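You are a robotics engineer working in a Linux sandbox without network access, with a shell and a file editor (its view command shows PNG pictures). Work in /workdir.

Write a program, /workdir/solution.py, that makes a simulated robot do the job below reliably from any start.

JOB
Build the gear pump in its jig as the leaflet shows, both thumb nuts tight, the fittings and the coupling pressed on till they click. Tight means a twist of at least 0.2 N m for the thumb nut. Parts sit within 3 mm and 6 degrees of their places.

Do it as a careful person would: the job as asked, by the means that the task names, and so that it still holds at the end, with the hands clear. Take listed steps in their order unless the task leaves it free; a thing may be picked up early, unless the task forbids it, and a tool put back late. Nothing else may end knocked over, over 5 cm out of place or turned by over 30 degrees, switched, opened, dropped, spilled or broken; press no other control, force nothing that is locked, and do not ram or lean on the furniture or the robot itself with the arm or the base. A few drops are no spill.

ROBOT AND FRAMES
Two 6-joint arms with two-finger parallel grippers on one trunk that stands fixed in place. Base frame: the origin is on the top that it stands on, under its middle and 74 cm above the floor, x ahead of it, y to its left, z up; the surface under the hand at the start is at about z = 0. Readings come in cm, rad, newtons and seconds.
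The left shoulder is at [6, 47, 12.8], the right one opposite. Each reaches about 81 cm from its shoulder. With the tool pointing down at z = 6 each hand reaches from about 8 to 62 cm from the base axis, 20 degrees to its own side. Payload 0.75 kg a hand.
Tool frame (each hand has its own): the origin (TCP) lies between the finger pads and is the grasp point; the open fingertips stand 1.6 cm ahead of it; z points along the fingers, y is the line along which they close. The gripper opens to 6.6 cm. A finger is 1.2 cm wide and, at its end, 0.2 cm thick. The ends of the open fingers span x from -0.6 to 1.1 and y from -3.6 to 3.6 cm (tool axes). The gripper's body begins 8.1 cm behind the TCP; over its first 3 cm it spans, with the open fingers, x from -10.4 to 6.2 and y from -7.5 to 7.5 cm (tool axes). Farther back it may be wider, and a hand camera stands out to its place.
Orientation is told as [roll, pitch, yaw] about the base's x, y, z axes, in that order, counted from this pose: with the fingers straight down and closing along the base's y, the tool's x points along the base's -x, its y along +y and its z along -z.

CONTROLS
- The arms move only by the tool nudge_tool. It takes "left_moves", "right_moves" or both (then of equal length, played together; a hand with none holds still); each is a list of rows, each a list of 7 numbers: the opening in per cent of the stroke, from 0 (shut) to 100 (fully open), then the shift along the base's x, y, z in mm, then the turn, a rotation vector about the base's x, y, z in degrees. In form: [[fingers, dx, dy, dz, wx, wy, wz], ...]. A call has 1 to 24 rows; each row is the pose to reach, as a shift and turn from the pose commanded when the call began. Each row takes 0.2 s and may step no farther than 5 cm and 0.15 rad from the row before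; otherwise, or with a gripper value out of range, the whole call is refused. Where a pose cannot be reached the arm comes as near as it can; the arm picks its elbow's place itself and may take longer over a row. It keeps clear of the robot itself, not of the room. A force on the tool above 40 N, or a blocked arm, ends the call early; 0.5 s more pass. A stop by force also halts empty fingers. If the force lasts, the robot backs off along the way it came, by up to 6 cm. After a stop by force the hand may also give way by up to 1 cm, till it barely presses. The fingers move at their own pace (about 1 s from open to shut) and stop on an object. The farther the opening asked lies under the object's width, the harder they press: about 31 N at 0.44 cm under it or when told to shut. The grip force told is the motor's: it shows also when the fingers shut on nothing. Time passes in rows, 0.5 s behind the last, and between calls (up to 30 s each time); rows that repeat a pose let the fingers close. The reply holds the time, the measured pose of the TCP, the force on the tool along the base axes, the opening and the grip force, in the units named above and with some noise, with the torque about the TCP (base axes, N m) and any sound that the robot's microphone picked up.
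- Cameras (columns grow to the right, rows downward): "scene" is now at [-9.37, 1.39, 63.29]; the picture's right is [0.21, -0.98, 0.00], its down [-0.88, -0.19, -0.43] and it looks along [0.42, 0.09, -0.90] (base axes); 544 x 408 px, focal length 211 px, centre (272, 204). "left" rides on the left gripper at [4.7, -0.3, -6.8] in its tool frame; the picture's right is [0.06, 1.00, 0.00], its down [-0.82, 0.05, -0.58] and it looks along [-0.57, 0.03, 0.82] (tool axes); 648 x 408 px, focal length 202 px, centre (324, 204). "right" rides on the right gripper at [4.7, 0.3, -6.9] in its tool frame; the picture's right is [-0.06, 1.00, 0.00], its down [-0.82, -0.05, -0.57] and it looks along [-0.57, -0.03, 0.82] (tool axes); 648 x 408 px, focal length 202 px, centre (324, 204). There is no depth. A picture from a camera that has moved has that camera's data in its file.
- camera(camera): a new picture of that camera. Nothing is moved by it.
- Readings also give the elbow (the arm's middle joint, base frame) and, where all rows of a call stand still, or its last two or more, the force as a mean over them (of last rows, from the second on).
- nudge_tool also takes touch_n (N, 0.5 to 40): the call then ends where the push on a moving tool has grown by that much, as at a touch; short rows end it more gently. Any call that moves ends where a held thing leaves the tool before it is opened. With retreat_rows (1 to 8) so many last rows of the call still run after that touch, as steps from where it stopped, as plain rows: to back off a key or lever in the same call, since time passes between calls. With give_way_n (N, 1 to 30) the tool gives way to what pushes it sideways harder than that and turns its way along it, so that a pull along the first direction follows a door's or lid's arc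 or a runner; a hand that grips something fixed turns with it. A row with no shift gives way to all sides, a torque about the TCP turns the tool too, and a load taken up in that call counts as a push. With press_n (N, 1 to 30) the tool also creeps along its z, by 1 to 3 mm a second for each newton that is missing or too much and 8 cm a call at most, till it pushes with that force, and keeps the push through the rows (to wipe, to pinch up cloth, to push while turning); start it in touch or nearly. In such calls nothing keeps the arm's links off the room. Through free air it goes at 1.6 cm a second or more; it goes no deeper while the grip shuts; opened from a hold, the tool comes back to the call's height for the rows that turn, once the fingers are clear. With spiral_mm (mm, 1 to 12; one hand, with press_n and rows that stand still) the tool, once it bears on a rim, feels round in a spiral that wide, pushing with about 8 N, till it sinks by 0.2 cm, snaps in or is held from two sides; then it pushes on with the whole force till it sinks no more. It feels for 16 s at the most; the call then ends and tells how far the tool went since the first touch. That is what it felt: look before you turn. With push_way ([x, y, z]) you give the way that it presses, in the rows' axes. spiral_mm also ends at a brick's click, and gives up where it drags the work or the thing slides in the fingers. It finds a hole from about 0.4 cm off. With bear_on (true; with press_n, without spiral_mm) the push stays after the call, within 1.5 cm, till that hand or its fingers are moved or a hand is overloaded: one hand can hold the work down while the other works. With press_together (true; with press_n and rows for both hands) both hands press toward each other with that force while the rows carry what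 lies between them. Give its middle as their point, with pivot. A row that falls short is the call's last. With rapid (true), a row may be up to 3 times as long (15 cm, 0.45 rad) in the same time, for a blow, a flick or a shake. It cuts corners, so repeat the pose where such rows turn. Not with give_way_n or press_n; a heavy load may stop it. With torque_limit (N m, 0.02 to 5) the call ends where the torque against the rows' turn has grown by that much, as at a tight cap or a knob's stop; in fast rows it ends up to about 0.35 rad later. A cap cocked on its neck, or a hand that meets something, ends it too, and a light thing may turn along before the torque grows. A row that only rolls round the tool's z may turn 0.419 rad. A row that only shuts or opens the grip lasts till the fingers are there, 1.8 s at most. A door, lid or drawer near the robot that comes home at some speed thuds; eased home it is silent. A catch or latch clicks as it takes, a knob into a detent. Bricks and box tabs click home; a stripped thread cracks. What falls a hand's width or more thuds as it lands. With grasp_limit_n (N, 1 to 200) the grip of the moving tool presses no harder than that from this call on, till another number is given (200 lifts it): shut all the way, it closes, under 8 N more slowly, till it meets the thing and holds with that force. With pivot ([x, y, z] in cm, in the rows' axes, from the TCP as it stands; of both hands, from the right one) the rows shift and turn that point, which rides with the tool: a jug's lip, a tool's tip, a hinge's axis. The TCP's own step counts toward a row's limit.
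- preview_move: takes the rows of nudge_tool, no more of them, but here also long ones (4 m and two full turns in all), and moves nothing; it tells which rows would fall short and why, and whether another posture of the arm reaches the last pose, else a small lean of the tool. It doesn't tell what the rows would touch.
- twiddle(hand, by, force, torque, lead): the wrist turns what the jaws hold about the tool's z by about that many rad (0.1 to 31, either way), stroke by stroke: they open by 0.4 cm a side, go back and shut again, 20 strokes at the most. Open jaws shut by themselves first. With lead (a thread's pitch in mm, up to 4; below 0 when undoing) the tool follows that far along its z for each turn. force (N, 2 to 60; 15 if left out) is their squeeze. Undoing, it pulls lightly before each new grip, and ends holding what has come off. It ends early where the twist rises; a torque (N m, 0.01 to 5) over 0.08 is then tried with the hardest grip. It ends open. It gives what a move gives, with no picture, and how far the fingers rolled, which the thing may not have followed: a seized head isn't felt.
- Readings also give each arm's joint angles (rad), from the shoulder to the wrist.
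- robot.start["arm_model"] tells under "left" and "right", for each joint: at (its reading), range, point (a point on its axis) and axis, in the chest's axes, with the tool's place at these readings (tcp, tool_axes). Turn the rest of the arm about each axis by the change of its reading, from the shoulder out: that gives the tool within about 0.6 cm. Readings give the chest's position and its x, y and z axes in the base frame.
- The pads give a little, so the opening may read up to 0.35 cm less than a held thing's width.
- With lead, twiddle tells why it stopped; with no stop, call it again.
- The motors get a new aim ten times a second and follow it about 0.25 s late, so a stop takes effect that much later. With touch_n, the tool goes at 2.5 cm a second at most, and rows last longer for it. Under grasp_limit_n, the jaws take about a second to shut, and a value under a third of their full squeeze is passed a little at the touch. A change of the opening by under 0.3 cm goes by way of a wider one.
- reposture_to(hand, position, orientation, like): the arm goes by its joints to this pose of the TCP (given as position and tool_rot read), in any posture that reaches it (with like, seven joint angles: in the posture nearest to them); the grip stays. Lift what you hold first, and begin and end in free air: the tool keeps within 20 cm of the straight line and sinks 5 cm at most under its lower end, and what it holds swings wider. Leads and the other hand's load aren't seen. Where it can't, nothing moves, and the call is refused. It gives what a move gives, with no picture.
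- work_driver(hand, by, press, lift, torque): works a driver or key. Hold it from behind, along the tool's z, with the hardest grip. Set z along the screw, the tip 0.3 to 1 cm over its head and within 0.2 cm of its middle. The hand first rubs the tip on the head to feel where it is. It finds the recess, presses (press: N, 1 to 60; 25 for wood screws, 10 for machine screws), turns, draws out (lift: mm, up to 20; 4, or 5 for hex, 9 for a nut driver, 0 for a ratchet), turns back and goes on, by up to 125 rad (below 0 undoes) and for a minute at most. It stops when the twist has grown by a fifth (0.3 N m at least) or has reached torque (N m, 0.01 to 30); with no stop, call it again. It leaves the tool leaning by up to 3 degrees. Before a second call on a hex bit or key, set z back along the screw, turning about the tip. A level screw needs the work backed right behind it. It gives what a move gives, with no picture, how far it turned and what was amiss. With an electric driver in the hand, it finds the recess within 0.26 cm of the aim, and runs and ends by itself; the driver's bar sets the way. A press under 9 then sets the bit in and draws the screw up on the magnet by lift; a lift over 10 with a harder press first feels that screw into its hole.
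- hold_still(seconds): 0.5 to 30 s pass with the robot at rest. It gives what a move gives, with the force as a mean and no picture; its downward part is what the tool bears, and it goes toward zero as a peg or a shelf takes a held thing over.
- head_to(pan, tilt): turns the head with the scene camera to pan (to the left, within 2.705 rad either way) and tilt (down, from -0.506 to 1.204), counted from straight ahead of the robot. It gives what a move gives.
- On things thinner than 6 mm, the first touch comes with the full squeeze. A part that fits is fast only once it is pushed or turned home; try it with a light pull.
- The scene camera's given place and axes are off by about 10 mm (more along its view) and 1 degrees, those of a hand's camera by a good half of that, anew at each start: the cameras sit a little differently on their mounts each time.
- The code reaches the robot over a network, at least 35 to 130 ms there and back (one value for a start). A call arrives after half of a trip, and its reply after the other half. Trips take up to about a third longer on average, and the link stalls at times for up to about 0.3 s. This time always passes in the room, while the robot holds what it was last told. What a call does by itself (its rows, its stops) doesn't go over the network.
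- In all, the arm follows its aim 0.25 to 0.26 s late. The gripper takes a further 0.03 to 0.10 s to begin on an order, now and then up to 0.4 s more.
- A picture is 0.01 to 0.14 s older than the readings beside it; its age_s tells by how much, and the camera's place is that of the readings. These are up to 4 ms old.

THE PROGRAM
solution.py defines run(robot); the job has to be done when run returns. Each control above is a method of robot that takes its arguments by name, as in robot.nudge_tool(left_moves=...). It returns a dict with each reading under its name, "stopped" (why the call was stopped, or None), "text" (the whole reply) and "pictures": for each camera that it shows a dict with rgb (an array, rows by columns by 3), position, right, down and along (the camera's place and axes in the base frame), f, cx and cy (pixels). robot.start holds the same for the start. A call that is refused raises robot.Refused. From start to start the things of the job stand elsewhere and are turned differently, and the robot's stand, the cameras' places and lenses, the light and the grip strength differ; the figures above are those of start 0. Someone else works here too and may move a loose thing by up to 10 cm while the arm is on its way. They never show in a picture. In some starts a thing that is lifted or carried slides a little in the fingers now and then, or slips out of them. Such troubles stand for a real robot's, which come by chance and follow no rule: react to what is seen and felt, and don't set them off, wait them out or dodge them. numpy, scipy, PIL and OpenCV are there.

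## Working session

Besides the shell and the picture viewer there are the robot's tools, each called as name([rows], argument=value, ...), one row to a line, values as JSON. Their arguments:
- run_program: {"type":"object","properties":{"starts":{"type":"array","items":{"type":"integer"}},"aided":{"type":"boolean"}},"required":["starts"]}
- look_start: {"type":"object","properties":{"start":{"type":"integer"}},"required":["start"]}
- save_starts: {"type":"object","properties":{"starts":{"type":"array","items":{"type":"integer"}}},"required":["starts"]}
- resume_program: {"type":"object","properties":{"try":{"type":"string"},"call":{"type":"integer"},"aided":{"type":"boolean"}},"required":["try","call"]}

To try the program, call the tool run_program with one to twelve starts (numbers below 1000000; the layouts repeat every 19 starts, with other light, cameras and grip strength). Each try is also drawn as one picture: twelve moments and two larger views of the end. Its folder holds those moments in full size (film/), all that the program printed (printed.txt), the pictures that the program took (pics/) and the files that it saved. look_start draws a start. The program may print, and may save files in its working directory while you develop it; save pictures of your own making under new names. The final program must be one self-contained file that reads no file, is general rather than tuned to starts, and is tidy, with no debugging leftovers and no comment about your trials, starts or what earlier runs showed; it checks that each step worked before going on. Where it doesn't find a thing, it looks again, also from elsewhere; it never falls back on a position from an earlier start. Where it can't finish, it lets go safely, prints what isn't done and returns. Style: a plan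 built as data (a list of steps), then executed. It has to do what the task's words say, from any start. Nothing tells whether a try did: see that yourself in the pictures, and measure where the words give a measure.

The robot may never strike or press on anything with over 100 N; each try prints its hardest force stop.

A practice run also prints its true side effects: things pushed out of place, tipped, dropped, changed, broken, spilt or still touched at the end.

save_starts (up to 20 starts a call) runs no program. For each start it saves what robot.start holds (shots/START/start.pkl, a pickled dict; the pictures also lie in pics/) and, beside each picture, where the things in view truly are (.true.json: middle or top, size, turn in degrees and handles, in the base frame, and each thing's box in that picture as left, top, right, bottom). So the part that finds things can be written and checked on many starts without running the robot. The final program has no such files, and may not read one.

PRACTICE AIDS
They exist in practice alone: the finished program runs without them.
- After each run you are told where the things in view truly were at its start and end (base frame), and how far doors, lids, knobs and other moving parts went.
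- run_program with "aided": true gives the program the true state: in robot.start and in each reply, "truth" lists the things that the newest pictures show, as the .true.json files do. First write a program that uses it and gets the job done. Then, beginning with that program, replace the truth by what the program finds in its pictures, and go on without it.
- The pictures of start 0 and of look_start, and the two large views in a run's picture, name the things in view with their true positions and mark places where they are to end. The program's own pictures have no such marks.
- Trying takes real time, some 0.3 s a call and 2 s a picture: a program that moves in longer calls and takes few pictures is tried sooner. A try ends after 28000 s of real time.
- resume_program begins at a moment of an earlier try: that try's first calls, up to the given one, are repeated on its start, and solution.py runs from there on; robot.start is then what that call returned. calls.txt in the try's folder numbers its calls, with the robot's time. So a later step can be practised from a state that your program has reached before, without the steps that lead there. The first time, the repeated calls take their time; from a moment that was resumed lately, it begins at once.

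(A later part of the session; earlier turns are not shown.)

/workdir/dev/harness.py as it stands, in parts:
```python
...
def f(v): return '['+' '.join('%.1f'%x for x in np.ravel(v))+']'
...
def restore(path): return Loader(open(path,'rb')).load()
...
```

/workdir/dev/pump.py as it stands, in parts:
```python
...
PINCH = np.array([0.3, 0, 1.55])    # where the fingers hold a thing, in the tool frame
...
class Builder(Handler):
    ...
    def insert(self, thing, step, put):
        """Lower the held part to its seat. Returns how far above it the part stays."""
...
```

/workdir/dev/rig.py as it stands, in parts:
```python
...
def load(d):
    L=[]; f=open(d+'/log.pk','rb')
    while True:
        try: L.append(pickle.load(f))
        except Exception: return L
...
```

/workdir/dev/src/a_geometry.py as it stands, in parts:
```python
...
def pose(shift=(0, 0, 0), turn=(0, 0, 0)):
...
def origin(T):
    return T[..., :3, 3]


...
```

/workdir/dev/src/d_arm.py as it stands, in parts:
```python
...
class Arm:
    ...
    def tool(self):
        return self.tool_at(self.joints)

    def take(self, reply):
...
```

```bash
cd /workdir; cat solution.py; echo -------; cat dev/harness.py; echo ------; cat dev/rig.py; echo -----; cat dev/sheet.py dev/build.py; ls runs; ls runs/016_start16; tail -5 runs/016_start16/calls.txt; head -3 runs/016_start16/calls.txt; ls runs/016_start16/ck
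```

```text
import sys; sys.path.insert(0,'/workdir/dev')
from harness import *
def run(robot):
    robot=rig.Proxy(robot); install(robot)
    b,_=resume('014_start16',54); b.things=[]
    b.take_stock(restore('/workdir/runs/014_start16/views.pk'),[HOUSING,COVER,SHAFT_BLOCK,FITTING_BLOCK,REST,NUT,NUT,COUPLING,IDLER_GEAR,BUSH,INLET,OUTLET,DRIVE_GEAR,AXLE,DOWEL,DOWEL,WASHER,WASHER])
    steps=[Step(AXLE,IDLER_HOLE,1.8,3,3),*[Step(DOWEL,p,1.8,3,3) for p in DOWEL_HOLES],Step(DRIVE_GEAR,DRIVE_HOLE,1.9,3,3),Step(IDLER_GEAR,IDLER_HOLE,3,4.4,5.6),
       Step(HOUSING,(0,0),3,5.4,8.1),Step(COVER,(0,0),4.5,5.6,8.1),*[Step(WASHER,p,5.7,6.7,6.7) for p in STUDS],Step(BUSH,DRIVE_HOLE,4.7,8.1,8.1)]
    for step in steps:
        kind=step.kind; save(b,kind.name)
        thing=next(t for t in b.things if t.kind is kind and not t.fitted); seat=b.seat_of(step,b.jig)
        try:
            while True:
                hold=b.pick(thing,b.next_hold(thing,seat,kind.steepest),kind.steepest,2.5); arm=thing.holder
                if hold.goal is seat: break
                b.set_down(thing,hold)
            short=b.insert(thing,step,hold.put); say('short',round(short,2))
            if short>.4: save(b,'stuck'); arm.look(); break
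            b.let_go(thing); thing.fitted=True
            b.measure(arm.look(),thing); say('  seat',f(gap(seat,thing.pose)*MM)); tell(b,kind)
            if kind.turns!=12: thing.pose=seat
        except Trouble as e: say('TROUBLE',e); break
    save(b,'end'); print('ok')
-------
"""Development harness: logging, checkpoints, overlays."""
import sys,os,pickle,time; sys.path.insert(0,'/workdir/dev')
import pump, rig
from pump import *
from rig import say
MM=np.array([10,10,10,57.3,57.3,57.3])
def f(v): return '['+' '.join('%.1f'%x for x in np.ravel(v))+']'
KINDS={'idler axle':AXLE,'dowel':DOWEL,'drive gear':DRIVE_GEAR,'idler gear':IDLER_GEAR,'gear housing':HOUSING,'pump cover':COVER,'small washer':WASHER,'flanged bush':BUSH,'thumb nut':NUT,'inlet fitting':INLET,'outlet fitting':OUTLET,'drive coupling':COUPLING,'shaft block':SHAFT_BLOCK,'fitting block':FITTING_BLOCK,'ribbed rest':REST}
NAME={id(k.shape):k.name for k in KINDS.values()}
class S: robot=None; nfit=0; draw=True
def overlay(v,shape,T,label,others=(),T0=None):
    pts=shape.outline(origin(inv(T)@v.camera))[0]; w=carry(T,pts); px=v.project(w); ok=v.sees(w,others)
    ins=v.inside(px)
    if not ins.any(): return
    lo,hi=px[ins].min(0),px[ins].max(0); u=np.round((lo+hi)/2); r=int(max(hi-lo)*.6)+10
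    im=cv2.resize(cv2.getRectSubPix(v.rgb[:,:,::-1].copy(),(2*r,2*r),tuple(u+.5)),(380,380),interpolation=cv2.INTER_CUBIC)
    for q,o in zip(px,ok): cv2.circle(im,tuple(np.round(((q-u-.5+r)*190/r-.5)).astype(int).tolist()),1 if o else 0,(0,255,0) if o else (0,0,255),-1)
    im=im[::-1,::-1].copy(); cv2.putText(im,label,(4,16),0,0.55,(0,255,255),1); os.makedirs('fits',exist_ok=True); cv2.imwrite('fits/%03d.jpg'%S.nfit,im,[1,92])
def wrap(cls,name,after):
    g=getattr(cls,name)
    def w(*a,**k):
        r=g(*a,**k); after(r,*a,**k); return r
    setattr(cls,name,w)
def install(robot):
    S.robot=robot
    def onfit(r,views,shape,expected,cov,start=None,reaches=None,others=()):
        S.nfit+=1; n=NAME.get(id(shape),'jig' if shape.solids else 'fingers')
        say(f'  #{S.nfit} c{robot.n} fit {n} {f(gap(expected,r.pose)*MM)} sup {r.support:.2f} n{r.count}',end='' if sys._getframe(2).f_code.co_name=='recognise' else '\n')
        if S.draw: overlay(views[-1],shape,r.pose,f'{S.nfit} {n} {r.support:.2f}',others)
    wrap(pump,'fit',onfit); wrap(pump,'recognise',lambda r,*a,**k: say(f' merit {r[1]:.2f} sd {f(np.sqrt(np.diag(r[0].covariance))*MM)}'))
    wrap(Arm,'settle',lambda r,a,*x,**k: say(f'  c{robot.n} settle {f(r*MM)}'))
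    wrap(Arm,'line',lambda r,a,goal,*x,**k: (not r or sys._getframe(2).f_code.co_name!='lower') and say(f'  c{robot.n} line {f(gap(goal@pose(PINCH),a.tool@pose(PINCH))*MM)} z {origin(a.tool@pose(PINCH))[2]:.2f} F {f(a.reply[a.side+"_wrist_force"])} w {a.opening}'+('' if r else ' CUT '+str(a.reply['stopped']))))
    wrap(Arm,'set_opening',lambda r,a,w,**k: say(f'  c{robot.n} open {w:.1f} -> {a.opening} {r[a.side+"_finger_force"]}N'))
    def ontake(r,a,reply):
        extra={k:v for k,v in reply.items() if not k.startswith(('left_','right_','chest','head','right joints','left joints')) and k not in('t','text','pictures','truth','arm_model','stops so far') and v}
        if extra: say(f'  c{robot.n} !',str(extra)[:400])
    wrap(Arm,'take',ontake)
    def onhold(h,b,thing,start,goal,*a,**k):
        if sys._getframe(2).f_code.co_name!='next_hold' or len(a)==2 and 0: say('  hold',thing.kind.name,f(origin(start)),'->',f(origin(h.goal)),h.arm and h.arm.side,round(float(h.strain),1),'lean',round(float(180-57.3*tilt(h.take))),'yaws',round(float(57.3*heading(h.take))),round(float(57.3*heading(h.put))))
    wrap(Handler,'best_hold',onhold); wrap(Handler,'next_hold',lambda h,b,thing,*a: onhold(h,b,thing,thing.pose,None))
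    wrap(Arm,'lower',lambda r,a,goal,*x,**k: say(f'  c{robot.n} lower {f(gap(goal@pose(PINCH),a.tool@pose(PINCH))*MM)} z {origin(a.tool@pose(PINCH))[2]:.2f} F {f(a.reply[a.side+"_wrist_force"])} w {a.opening}'))
    wrap(Chart,'spot',lambda r,c,k,*a,**kw: say(f'  spot {k.name} {r[0]:.2f} {f(origin(r[1]))} {57.3*heading(r[1]):.0f}'))
class Saver(pickle.Pickler):
    def persistent_id(s,o):
        if o is S.robot: return 'robot'
        if o is ROUGH: return 'rough'
        if isinstance(o,Kind): return 'k:'+o.name
class Loader(pickle.Unpickler):
    def persistent_load(s,i): return S.robot if i=='robot' else ROUGH if i=='rough' else next(k for k in [*KINDS.values(),LEAFLET,CARTON,STAND] if 'k:'+k.name==i)
def save(b,tag):
    os.makedirs('ck',exist_ok=True); Saver(open(f'ck/{S.robot.n}.pk','wb')).dump((b,tag)); say(f'== c{S.robot.n} {tag} cpu {time.process_time():.0f}')
def restore(path): return Loader(open(path,'rb')).load()
def resume(run,n):
    b,tag=restore(f'/workdir/runs/{run}/ck/{n}.pk'); S.robot.n=n; b.__class__=Builder
    for a in b.arms:
        if not hasattr(a,'ways'): a.ways=np.sign(a.slack)
    return b,tag
def truth_pose(t,kind):
    yaw=np.radians(t['yaw']+(90 if kind in(HOUSING,COVER) else 0))
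    return pose((*t['centre'][:2],t['foot_top_z'][0]),Z*yaw)
def tell(b,kind):
    base=[t for t in rig.all_truth(rig.start_no()).values() if t['name']=='pump base'][0]['centre']
    for t in getattr(S.robot,'now',[]):
        if KINDS.get(t['name']) is kind: say('  TRUTH',t['name'],f(np.array(t['centre'][:2])-base[:2]),'z',t['foot_top_z'],'yaw',t['yaw'],'tilt',t['tilt'])
------
"""Logging proxy for development."""
import pickle,time,sys,os,numpy as np
class Proxy:
    def __init__(s,robot):
        s._r=robot; s.start=robot.start; s.Refused=robot.Refused; s.truth={}; s.n=0; s.f=open('log.pk','wb'); s.tag=''
        s._note(robot.start); pickle.dump(('start',{},robot.start,''),s.f)
    def _note(s,r):
        if r.get('truth'): s.now=r['truth']
    def __getattr__(s,name):
        fn=getattr(s._r,name)
        def call(**kw):
            s.n+=1
            r=fn(**kw); s._note(r); s.last=r
            pickle.dump((name,kw,r,s.tag),s.f); s.f.flush()
            return r
        return call
def load(d):
    L=[]; f=open(d+'/log.pk','rb')
    while True:
        try: L.append(pickle.load(f))
        except Exception: return L
LOG=None
def say(*a,**k):
    global LOG
    if LOG is None: LOG=open('dbg.txt','w')
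    print(*a,file=LOG,flush=True,**k)
np.set_printoptions(precision=2,suppress=True,linewidth=200)
def start_no():
    return int(os.path.basename(os.getcwd()).split('start')[1])
def all_truth(n):
    import json; th={}
    for c in ['scene','right','left']:
        for t in json.load(open(f'/workdir/shots/{n%19}/pics/000_{c}.true.json'))['things']: th[(t['name'],round(t['centre'][0]),round(t['centre'][1]))]=t
    return th
-----
import sys,cv2,numpy as np,glob,os
ims=[]; d=None
for a in sys.argv[1:]:
    if '_' in a: d='/workdir/runs/'+a; continue
    lo,hi=(a.split('-')*2)[:2]
    for k in range(int(lo),int(hi)+1):
        p=f'{d}/fits/{k:03d}.jpg'
        if os.path.exists(p): ims.append(cv2.imread(p))
n=min(5,len(ims))
while len(ims)%n: ims.append(ims[0]*0)
cv2.imwrite('/workdir/tmp/a.png',np.vstack([np.hstack(ims[i:i+n]) for i in range(0,len(ims),n)]))
import glob
src=''.join(open(f).read() for f in sorted(glob.glob('/workdir/dev/src/*.py')))
open('/workdir/dev/pump.py','w').write(src)
002_start1
003_start0
004_start0
005_start0
005_start1
006_start13
006_start3
007_start1
007_start13
007_start14
007_start5
008_start26
008_start7
009_start1
009_start16
009_start9
010_start16
011_start16
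012_start16
013_start16
014_start0
014_start16
014_start2
015_start16
016_start16
calls.txt
ck
dbg.txt
film
film.png
fits
log.pk
pics
printed.txt
solution.py
313 482.1 s nudge_tool
314 483.2 s nudge_tool
315 484.4 s nudge_tool
316 485.2 s nudge_tool
317 485.2 s camera
1 2.2 s nudge_tool
2 5.9 s nudge_tool
3 7.0 s head_to
109.pk
135.pk
161.pk
199.pk
235.pk
265.pk
294.pk
316.pk
317.pk
54.pk
81.pk
```

View /workdir/runs/016_start16/film.png

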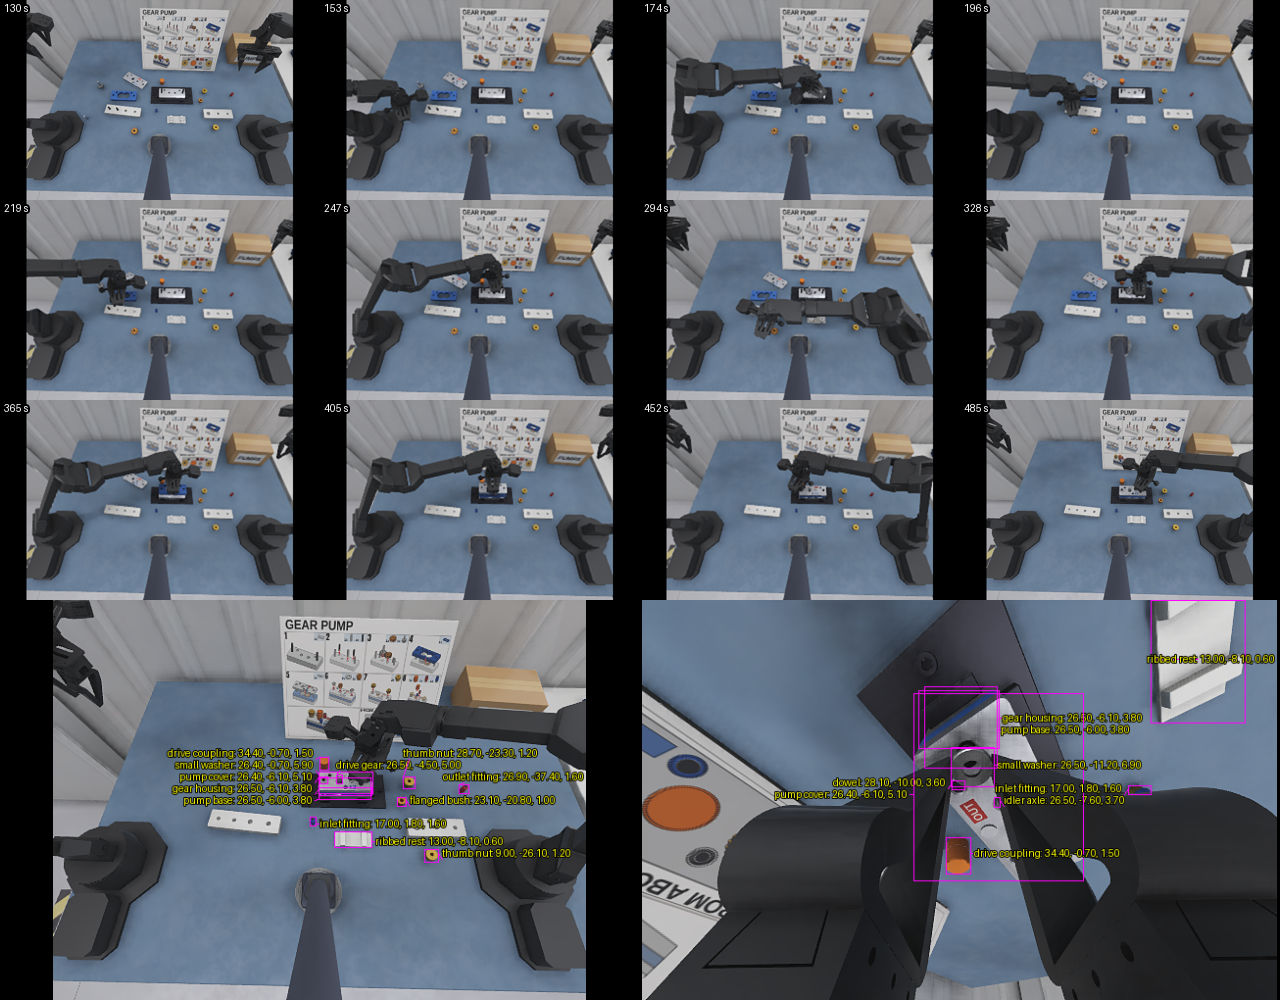

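```bash
cd /workdir; grep -n "==" runs/016_start16/dbg.txt; sed -n '/== c265/,$p' runs/016_start16/dbg.txt | cut -c1-200; ls tmp pics | head -50
```

```text
17:== c54 idler axle cpu 16
43:== c81 dowel cpu 19
69:== c109 dowel cpu 22
96:== c135 drive gear cpu 24
124:== c161 idler gear cpu 28
156:== c199 housing cpu 31
185:== c235 cover cpu 34
214:== c265 washer cpu 37
241:== c294 washer cpu 40
261:== c316 stuck cpu 43
262:== c317 end cpu 43
== c265 washer cpu 37
  hold washer [13.4 -5.4 1.2] -> [26.7 -0.3 5.7] right 31.8 lean 0 yaws -178 -120
  #58 c268 fit washer [-1.0 1.0 -2.6 -0.0 0.0 -3.5] sup 0.60 n24 merit 1.11 sd [0.2 0.1 1.3 0.3 0.3 3.8]
  hold washer [13.3 -5.3 0.9] -> [26.7 -0.3 5.7] right 32.5 lean 0 yaws 179 -120
  c270 line [-0.5 -0.1 -0.5 -0.1 0.2 -0.0] z 2.49 F [0.7 1.6 5.0] w 3.75
  #59 c271 fit washer [0.2 0.1 1.2 0.0 0.0 -0.7] sup 0.79 n52 merit 0.81 sd [0.3 0.1 0.8 0.3 0.3 3.8]
  c272 line [-0.8 -0.8 0.0 -0.1 0.2 -0.0] z 1.87 F [1.1 1.7 4.3] w 3.75
  c273 settle [0.1 0.6 -6.1 0.0 0.1 0.0]
  c274 lower [1.1 0.3 0.6 -0.0 -0.2 -0.0] z 1.22 F [-0.4 0.8 3.9] w 3.75
  c275 open 0.0 -> 1.91 32.9N
  c276 line [-0.6 -0.0 0.5 -0.3 0.5 0.1] z 3.74 F [-1.2 -0.3 -7.6] w 1.91
  c278 line [0.3 1.9 1.7 0.3 0.4 -0.1] z 8.19 F [8.7 17.4 0.5] w 1.91
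  #60 c279 fit washer [0.1 0.3 -0.2 -0.1 -0.0 0.1] sup 0.76 n54 merit 0.66 sd [0.1 0.3 0.7 0.9 0.7 3.9]
  #61 c279 fit jig [-0.7 -1.2 -1.2 0.1 -0.1 0.1] sup 0.78 n232
  c281 lower [-0.5 -0.3 0.1 0.1 -0.3 0.1] z 7.20 F [0.7 1.6 3.5] w 1.91
  #62 c282 fit washer [-0.0 0.2 -0.1 0.1 -0.1 0.1] sup 0.74 n56 merit 0.61 sd [0.2 0.3 0.6 0.9 0.7 3.9]
  #63 c282 fit jig [-0.3 -0.8 -0.7 0.0 -0.3 0.1] sup 0.72 n223
  c285 settle [-0.1 -0.1 -11.8 -0.5 0.4 0.2]
  c288 lower [-0.0 -0.0 -2.2 -0.3 0.0 0.0] z 6.17 F [-1.1 -5.1 0.8] w 1.91
  c291 lower [0.0 0.9 3.6 -0.1 -0.2 0.1] z 6.00 F [-1.0 -3.1 6.2] w 1.91
short 0.21
  c292 open 2.8 -> 2.75 0.0N
  c293 line [-2.5 -0.3 -2.4 -0.5 0.3 0.1] z 7.89 F [0.4 -0.9 -5.9] w 2.75
  #64 c294 fit washer [-1.0 -1.6 -0.6 -0.5 0.3 -0.0] sup 0.90 n52 merit 1.06 sd [0.2 0.3 0.9 1.1 1.1 1.2]
  seat [-1.6 -1.5 0.8 -0.5 0.6 149.6]
  TRUTH small washer [-0.1 5.3] z [5.7, 6.0] yaw -28.0 tilt 0
  TRUTH small washer [-13.5 -4.7] z [1.2, 1.5] yaw -91.0 tilt 0
== c294 washer cpu 40
  hold washer [13.6 -10.6 1.2] -> [26.8 -11.1 5.7] right 31.8 lean 0 yaws -178 -120
  #65 c296 fit washer [-3.4 0.5 -2.1 -0.0 0.0 -4.2] sup 0.90 n41 merit 1.11 sd [0.1 0.1 1.3 0.3 0.3 3.7]
  hold washer [13.3 -10.6 1.0] -> [26.8 -11.1 5.7] right 32.3 lean 0 yaws 178 -120
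  c298 line [0.1 0.2 -0.1 0.0 0.0 -0.1] z 2.58 F [0.1 2.2 3.7] w 3.77
  #66 c299 fit washer [0.1 0.0 1.4 0.0 -0.0 -0.9] sup 0.77 n52 merit 0.77 sd [0.3 0.1 0.7 0.3 0.3 3.6]
  c300 line [0.5 -1.1 0.7 -0.1 -0.0 -0.2] z 2.00 F [1.1 2.3 4.8] w 3.77
  c302 settle [0.5 1.0 -6.2 -0.1 -0.4 -0.2]
  c303 lower [1.1 0.4 0.2 0.1 -0.2 0.0] z 1.25 F [0.6 1.5 3.9] w 3.77
  c304 open 0.0 -> 1.87 33.0N
  c305 line [-0.4 0.1 1.5 0.0 0.0 -0.0] z 3.86 F [0.5 -0.2 -7.1] w 1.87
  c307 line [-0.1 -0.5 1.1 0.3 -0.0 0.4] z 8.09 F [7.7 11.7 -0.3] w 1.87
  #67 c308 fit washer [0.2 0.5 -0.1 -0.1 -0.0 0.1] sup 0.76 n51 merit 0.73 sd [0.2 0.3 0.7 0.9 0.7 3.8]
  #68 c308 fit jig [-0.6 -0.6 0.6 -0.9 -0.3 -0.0] sup 0.47 n316
  c309 lower [-1.3 -1.2 -1.1 -0.4 -0.1 -0.1] z 7.28 F [1.7 1.3 5.1] w 1.87
  #69 c310 fit washer [0.1 0.1 -0.2 -0.2 -0.0 0.1] sup 0.83 n52 merit 0.45 sd [0.2 0.3 0.6 0.9 0.7 3.8]
  #70 c310 fit jig [-0.7 -0.6 -0.4 -0.4 -0.3 0.1] sup 0.56 n311
  c313 settle [-0.8 -0.3 -12.3 1.1 0.6 -0.2]
  c316 lower [1.0 2.4 3.2 0.6 -0.3 -0.3] z 6.73 F [0.7 -0.7 6.0] w 1.87
short 0.92
== c316 stuck cpu 43
== c317 end cpu 43
pics:

tmp:
a.png
an1.py
an2.py
an3.py
an4.py
an5.py
an5b.py
an6.py
an7.py
b.png
c.png
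col.py
dims.py
fing.pkl
fing.py
fric.py
hue.py
lay0.png
lay1.png
lay2.png
lay3.png
lay4.png
lst.py
rest.py
s0.png
s1.png
s2.png
s3.png
sc.py
stiff.py
t1.py
t2.py
t3.py
t4.py
```

```bash
cd /workdir; ls runs runs/002_start1 runs/003_start0/pics runs/002_start1/pics | head -120; ls tmp
```

```text
runs:
002_start1
003_start0
004_start0
005_start0
005_start1
006_start13
006_start3
007_start1
007_start13
007_start14
007_start5
008_start26
008_start7
009_start1
009_start16
009_start9
010_start16
011_start16
012_start16
013_start16
014_start0
014_start16
014_start2
015_start16
016_start16

runs/002_start1:
pics

runs/002_start1/pics:
000_left.json
000_left.png
000_right.json
000_right.png
000_scene.json
000_scene.png

runs/003_start0/pics:
000_left.json
000_left.png
000_right.json
000_right.png
000_scene.json
000_scene.png
002_right.json
002_right.png
004_right.json
004_right.png
006_right.json
006_right.png
009_right.json
009_right.png
011_right.json
011_right.png
013_right.json
013_right.png
015_right.json
015_right.png
018_right.json
018_right.png
020_right.json
020_right.png
a.png
an1.py
an2.py
an3.py
an4.py
an5.py
an5b.py
an6.py
an7.py
b.png
c.png
col.py
dims.py
fing.pkl
fing.py
fric.py
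hue.py
lay0.png
lay1.png
lay2.png
lay3.png
lay4.png
lst.py
rest.py
s0.png
s1.png
s2.png
s3.png
sc.py
stiff.py
t1.py
t2.py
t3.py
t4.py
```

```bash
cd /workdir; cat > tmp/leaf.py <<'E'
import cv2,glob,numpy as np
fs=sorted(glob.glob('runs/003_start0/pics/*right.png'))+sorted(glob.glob('runs/004_start0/pics/*.png'))[:10]
ims=[cv2.putText(cv2.resize(cv2.imread(f),(324,204)),f[5:8]+f[-14:],(4,16),0,.5,(0,255,255),1) for f in fs]
while len(ims)%4: ims.append(ims[0]*0)
cv2.imwrite('tmp/a.png',np.vstack([np.hstack(ims[i:i+4]) for i in range(0,len(ims),4)]))
E
python tmp/leaf.py
```

```text
(no output)
```

View /workdir/tmp/a.png

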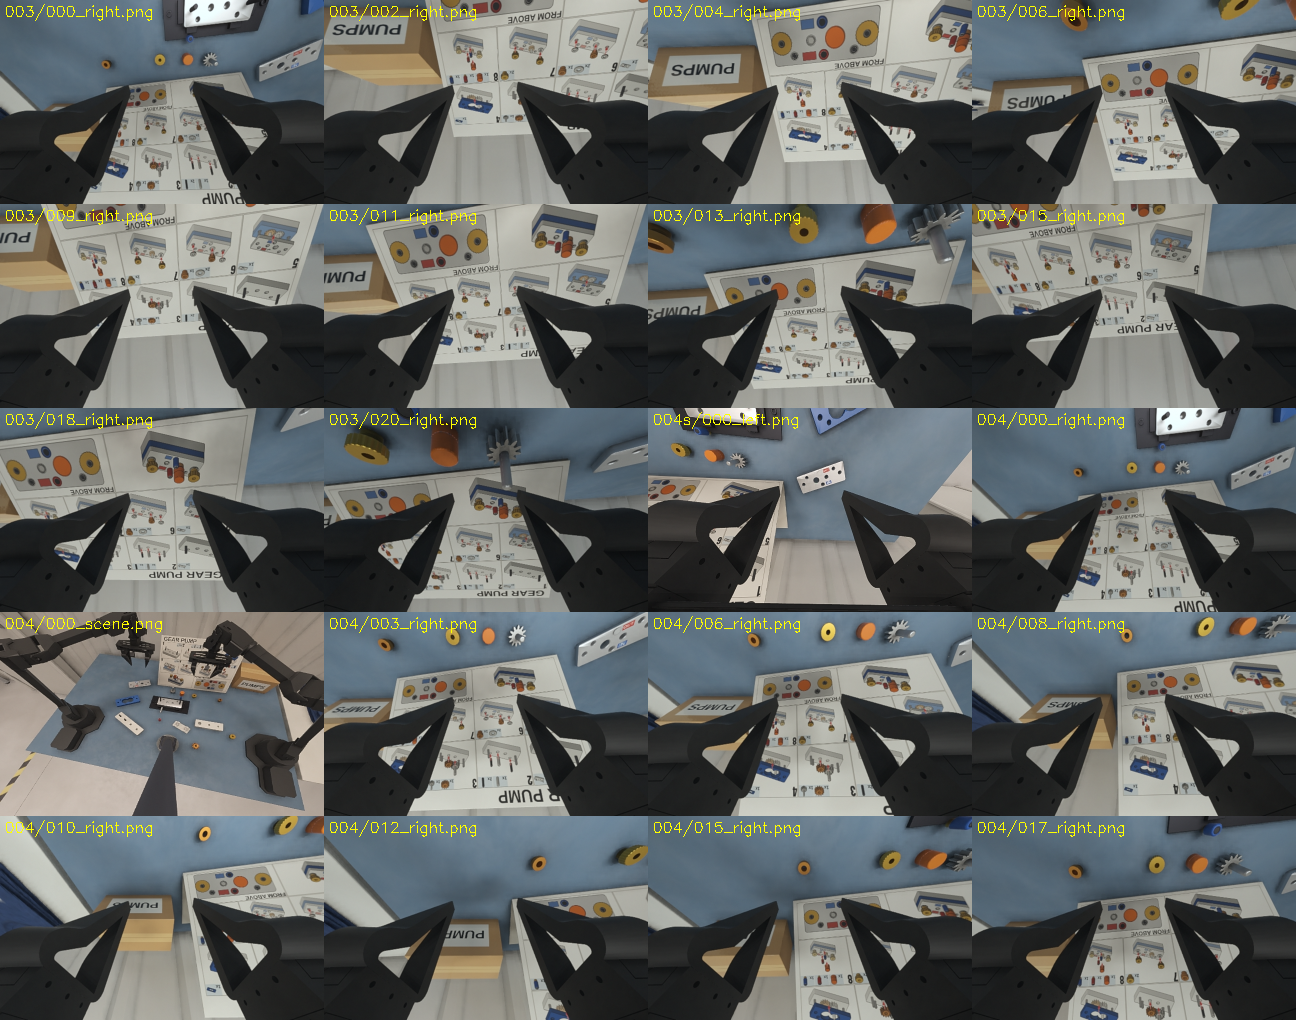

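```bash
cd /workdir; python - <<'E'
import cv2,numpy as np
a=cv2.imread('runs/003_start0/pics/009_right.png')[0:215,90:500][::-1,::-1]
b=cv2.imread('runs/003_start0/pics/015_right.png')[0:215,30:440][::-1,::-1]
cv2.imwrite('tmp/a.png',cv2.resize(np.vstack([a,b]),None,fx=3,fy=3,interpolation=cv2.INTER_CUBIC))
E
```

```text
(no output)
```

View /workdir/tmp/a.png

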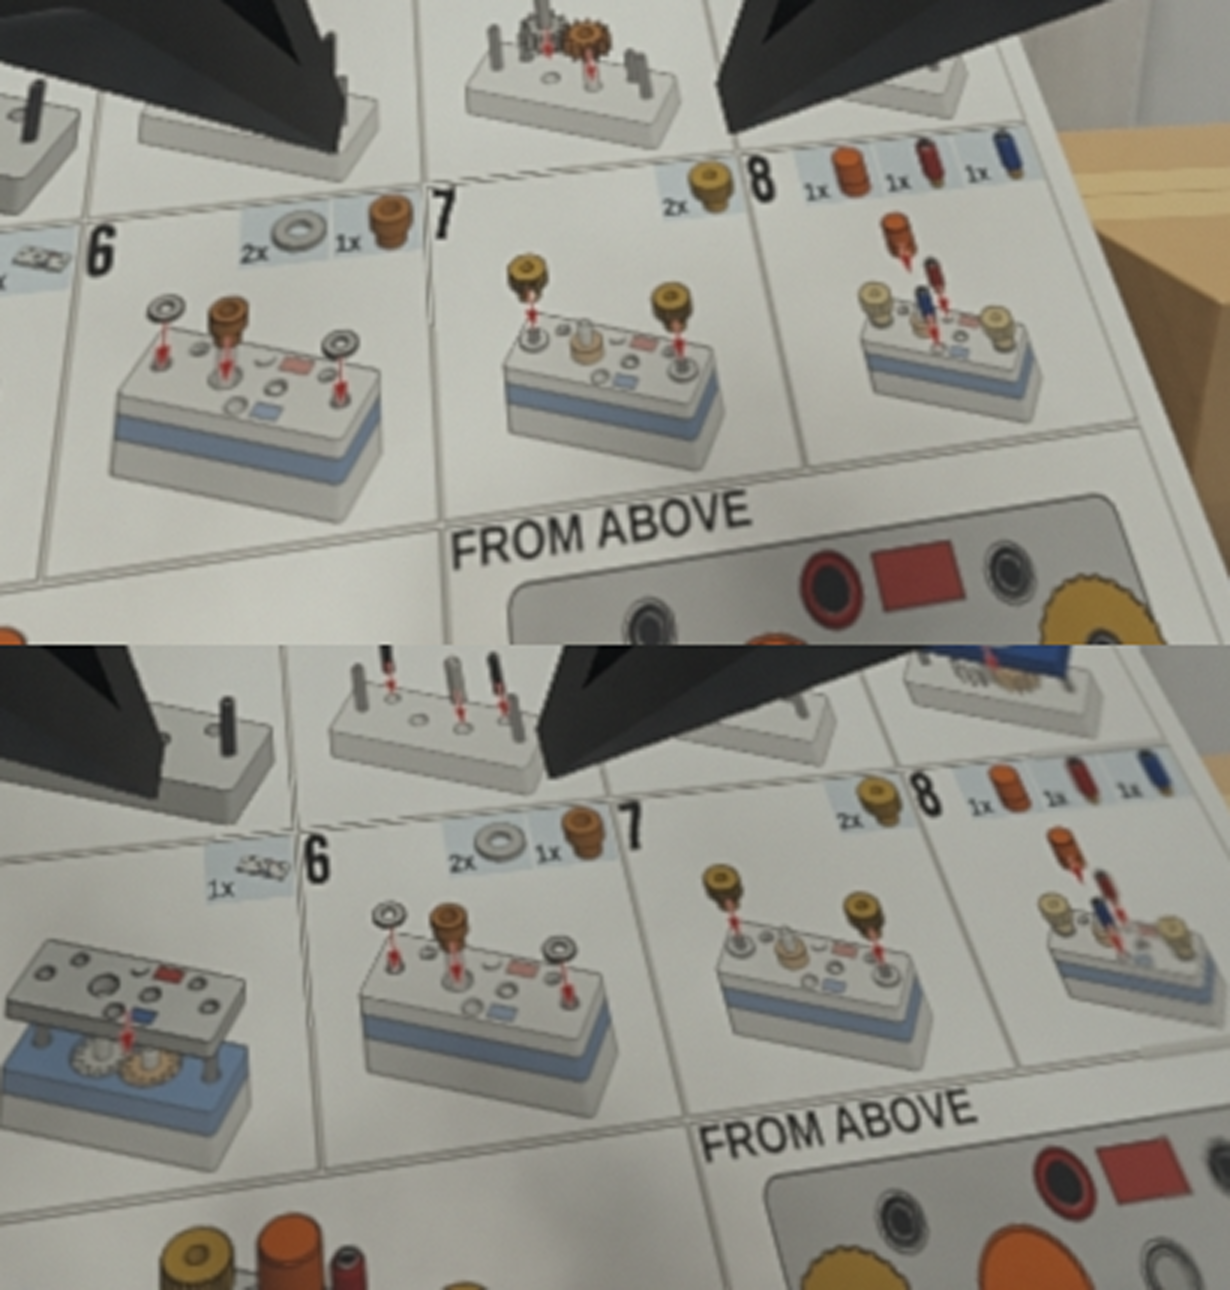

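```bash
cd /workdir; cat > tmp/jl.py <<'E'
import sys; sys.path.insert(0,'/workdir/dev')
from harness import *
run,ck,lo,hi,side=sys.argv[1],int(sys.argv[2]),int(sys.argv[3]),int(sys.argv[4]),sys.argv[5]
b,_=restore(f'/workdir/runs/{run}/ck/{ck}.pk'); a=b.arms[side=='right']
L=rig.load('/workdir/runs/'+run); first=int(sys.argv[6]) if len(sys.argv)>6 else 0
last=None
for n in range(lo,hi+1):
    name,kw,r,_=L[n-first]
    if name=='camera': print(n,'camera'); continue
    a.take(r); p=origin(a.tool@pose(PINCH))
    print(n,name[:7],f(kw.get(side+'_moves',[[0]*7])[-1][1:]),'dq',f(1e3*(a.joints-last)) if last is not None else '','P',np.round(p,2),'F',r[side+'_wrist_force'],r['stopped'] or '')
    last=a.joints
E
python tmp/jl.py 016_start16 316 307 316 right 54
```

```text
307 nudge_t [-2.2 -0.4 5.5 1.2 -3.2 0.1] dq  P [ 26.86 -11.03   8.09] F [7.7, 11.7, -0.3] 
308 camera
309 nudge_t [-1.8 -0.9 -22.2 -2.9 0.7 -0.4] dq [13.7 16.3 5.1 -20.9 -2.8 31.1] P [ 26.62 -11.12   7.28] F [1.7, 1.3, 5.1] 
310 camera
311 nudge_t [1.2 0.4 0.0 0.1 -0.3 0.1] dq [0.2 5.4 -0.1 -0.3 -0.3 0.3] P [ 26.61 -11.13   7.06] F [-4.3, -7.6, -0.2] 
312 nudge_t [1.2 0.7 0.0 0.2 -0.3 0.1] dq [1.0 -0.0 -0.5 -9.7 -3.0 -0.5] P [ 26.78 -11.13   7.07] F [-1.7, -2.2, 2.1] 
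313 nudge_t [-0.3 0.7 -0.0 0.1 -0.1 -0.2] dq [-0.8 0.9 -0.5 2.3 -4.4 -1.5] P [ 26.83 -11.04   7.04] F [-1.6, -3.4, 1.6] 
314 nudge_t [1.2 0.3 9.2 3.0 -0.1 -0.2] dq [-8.4 -3.1 14.8 23.4 -32.8 -10.1] P [ 26.83 -10.78   6.75] F [6.4, 11.2, -0.9] 
315 nudge_t [-1.0 -4.9 -18.4 -2.6 1.0 0.4] dq [0.4 -1.7 3.3 -2.1 -3.8 -3.7] P [ 26.85 -10.81   6.73] F [3.0, 7.8, 11.0] 
316 nudge_t [-0.0 6.3 6.0 1.2 -0.5 -0.3] dq [0.3 -0.2 0.3 -1.0 -0.0 6.7] P [ 26.85 -10.82   6.73] F [0.7, -0.7, 6.0] 
```

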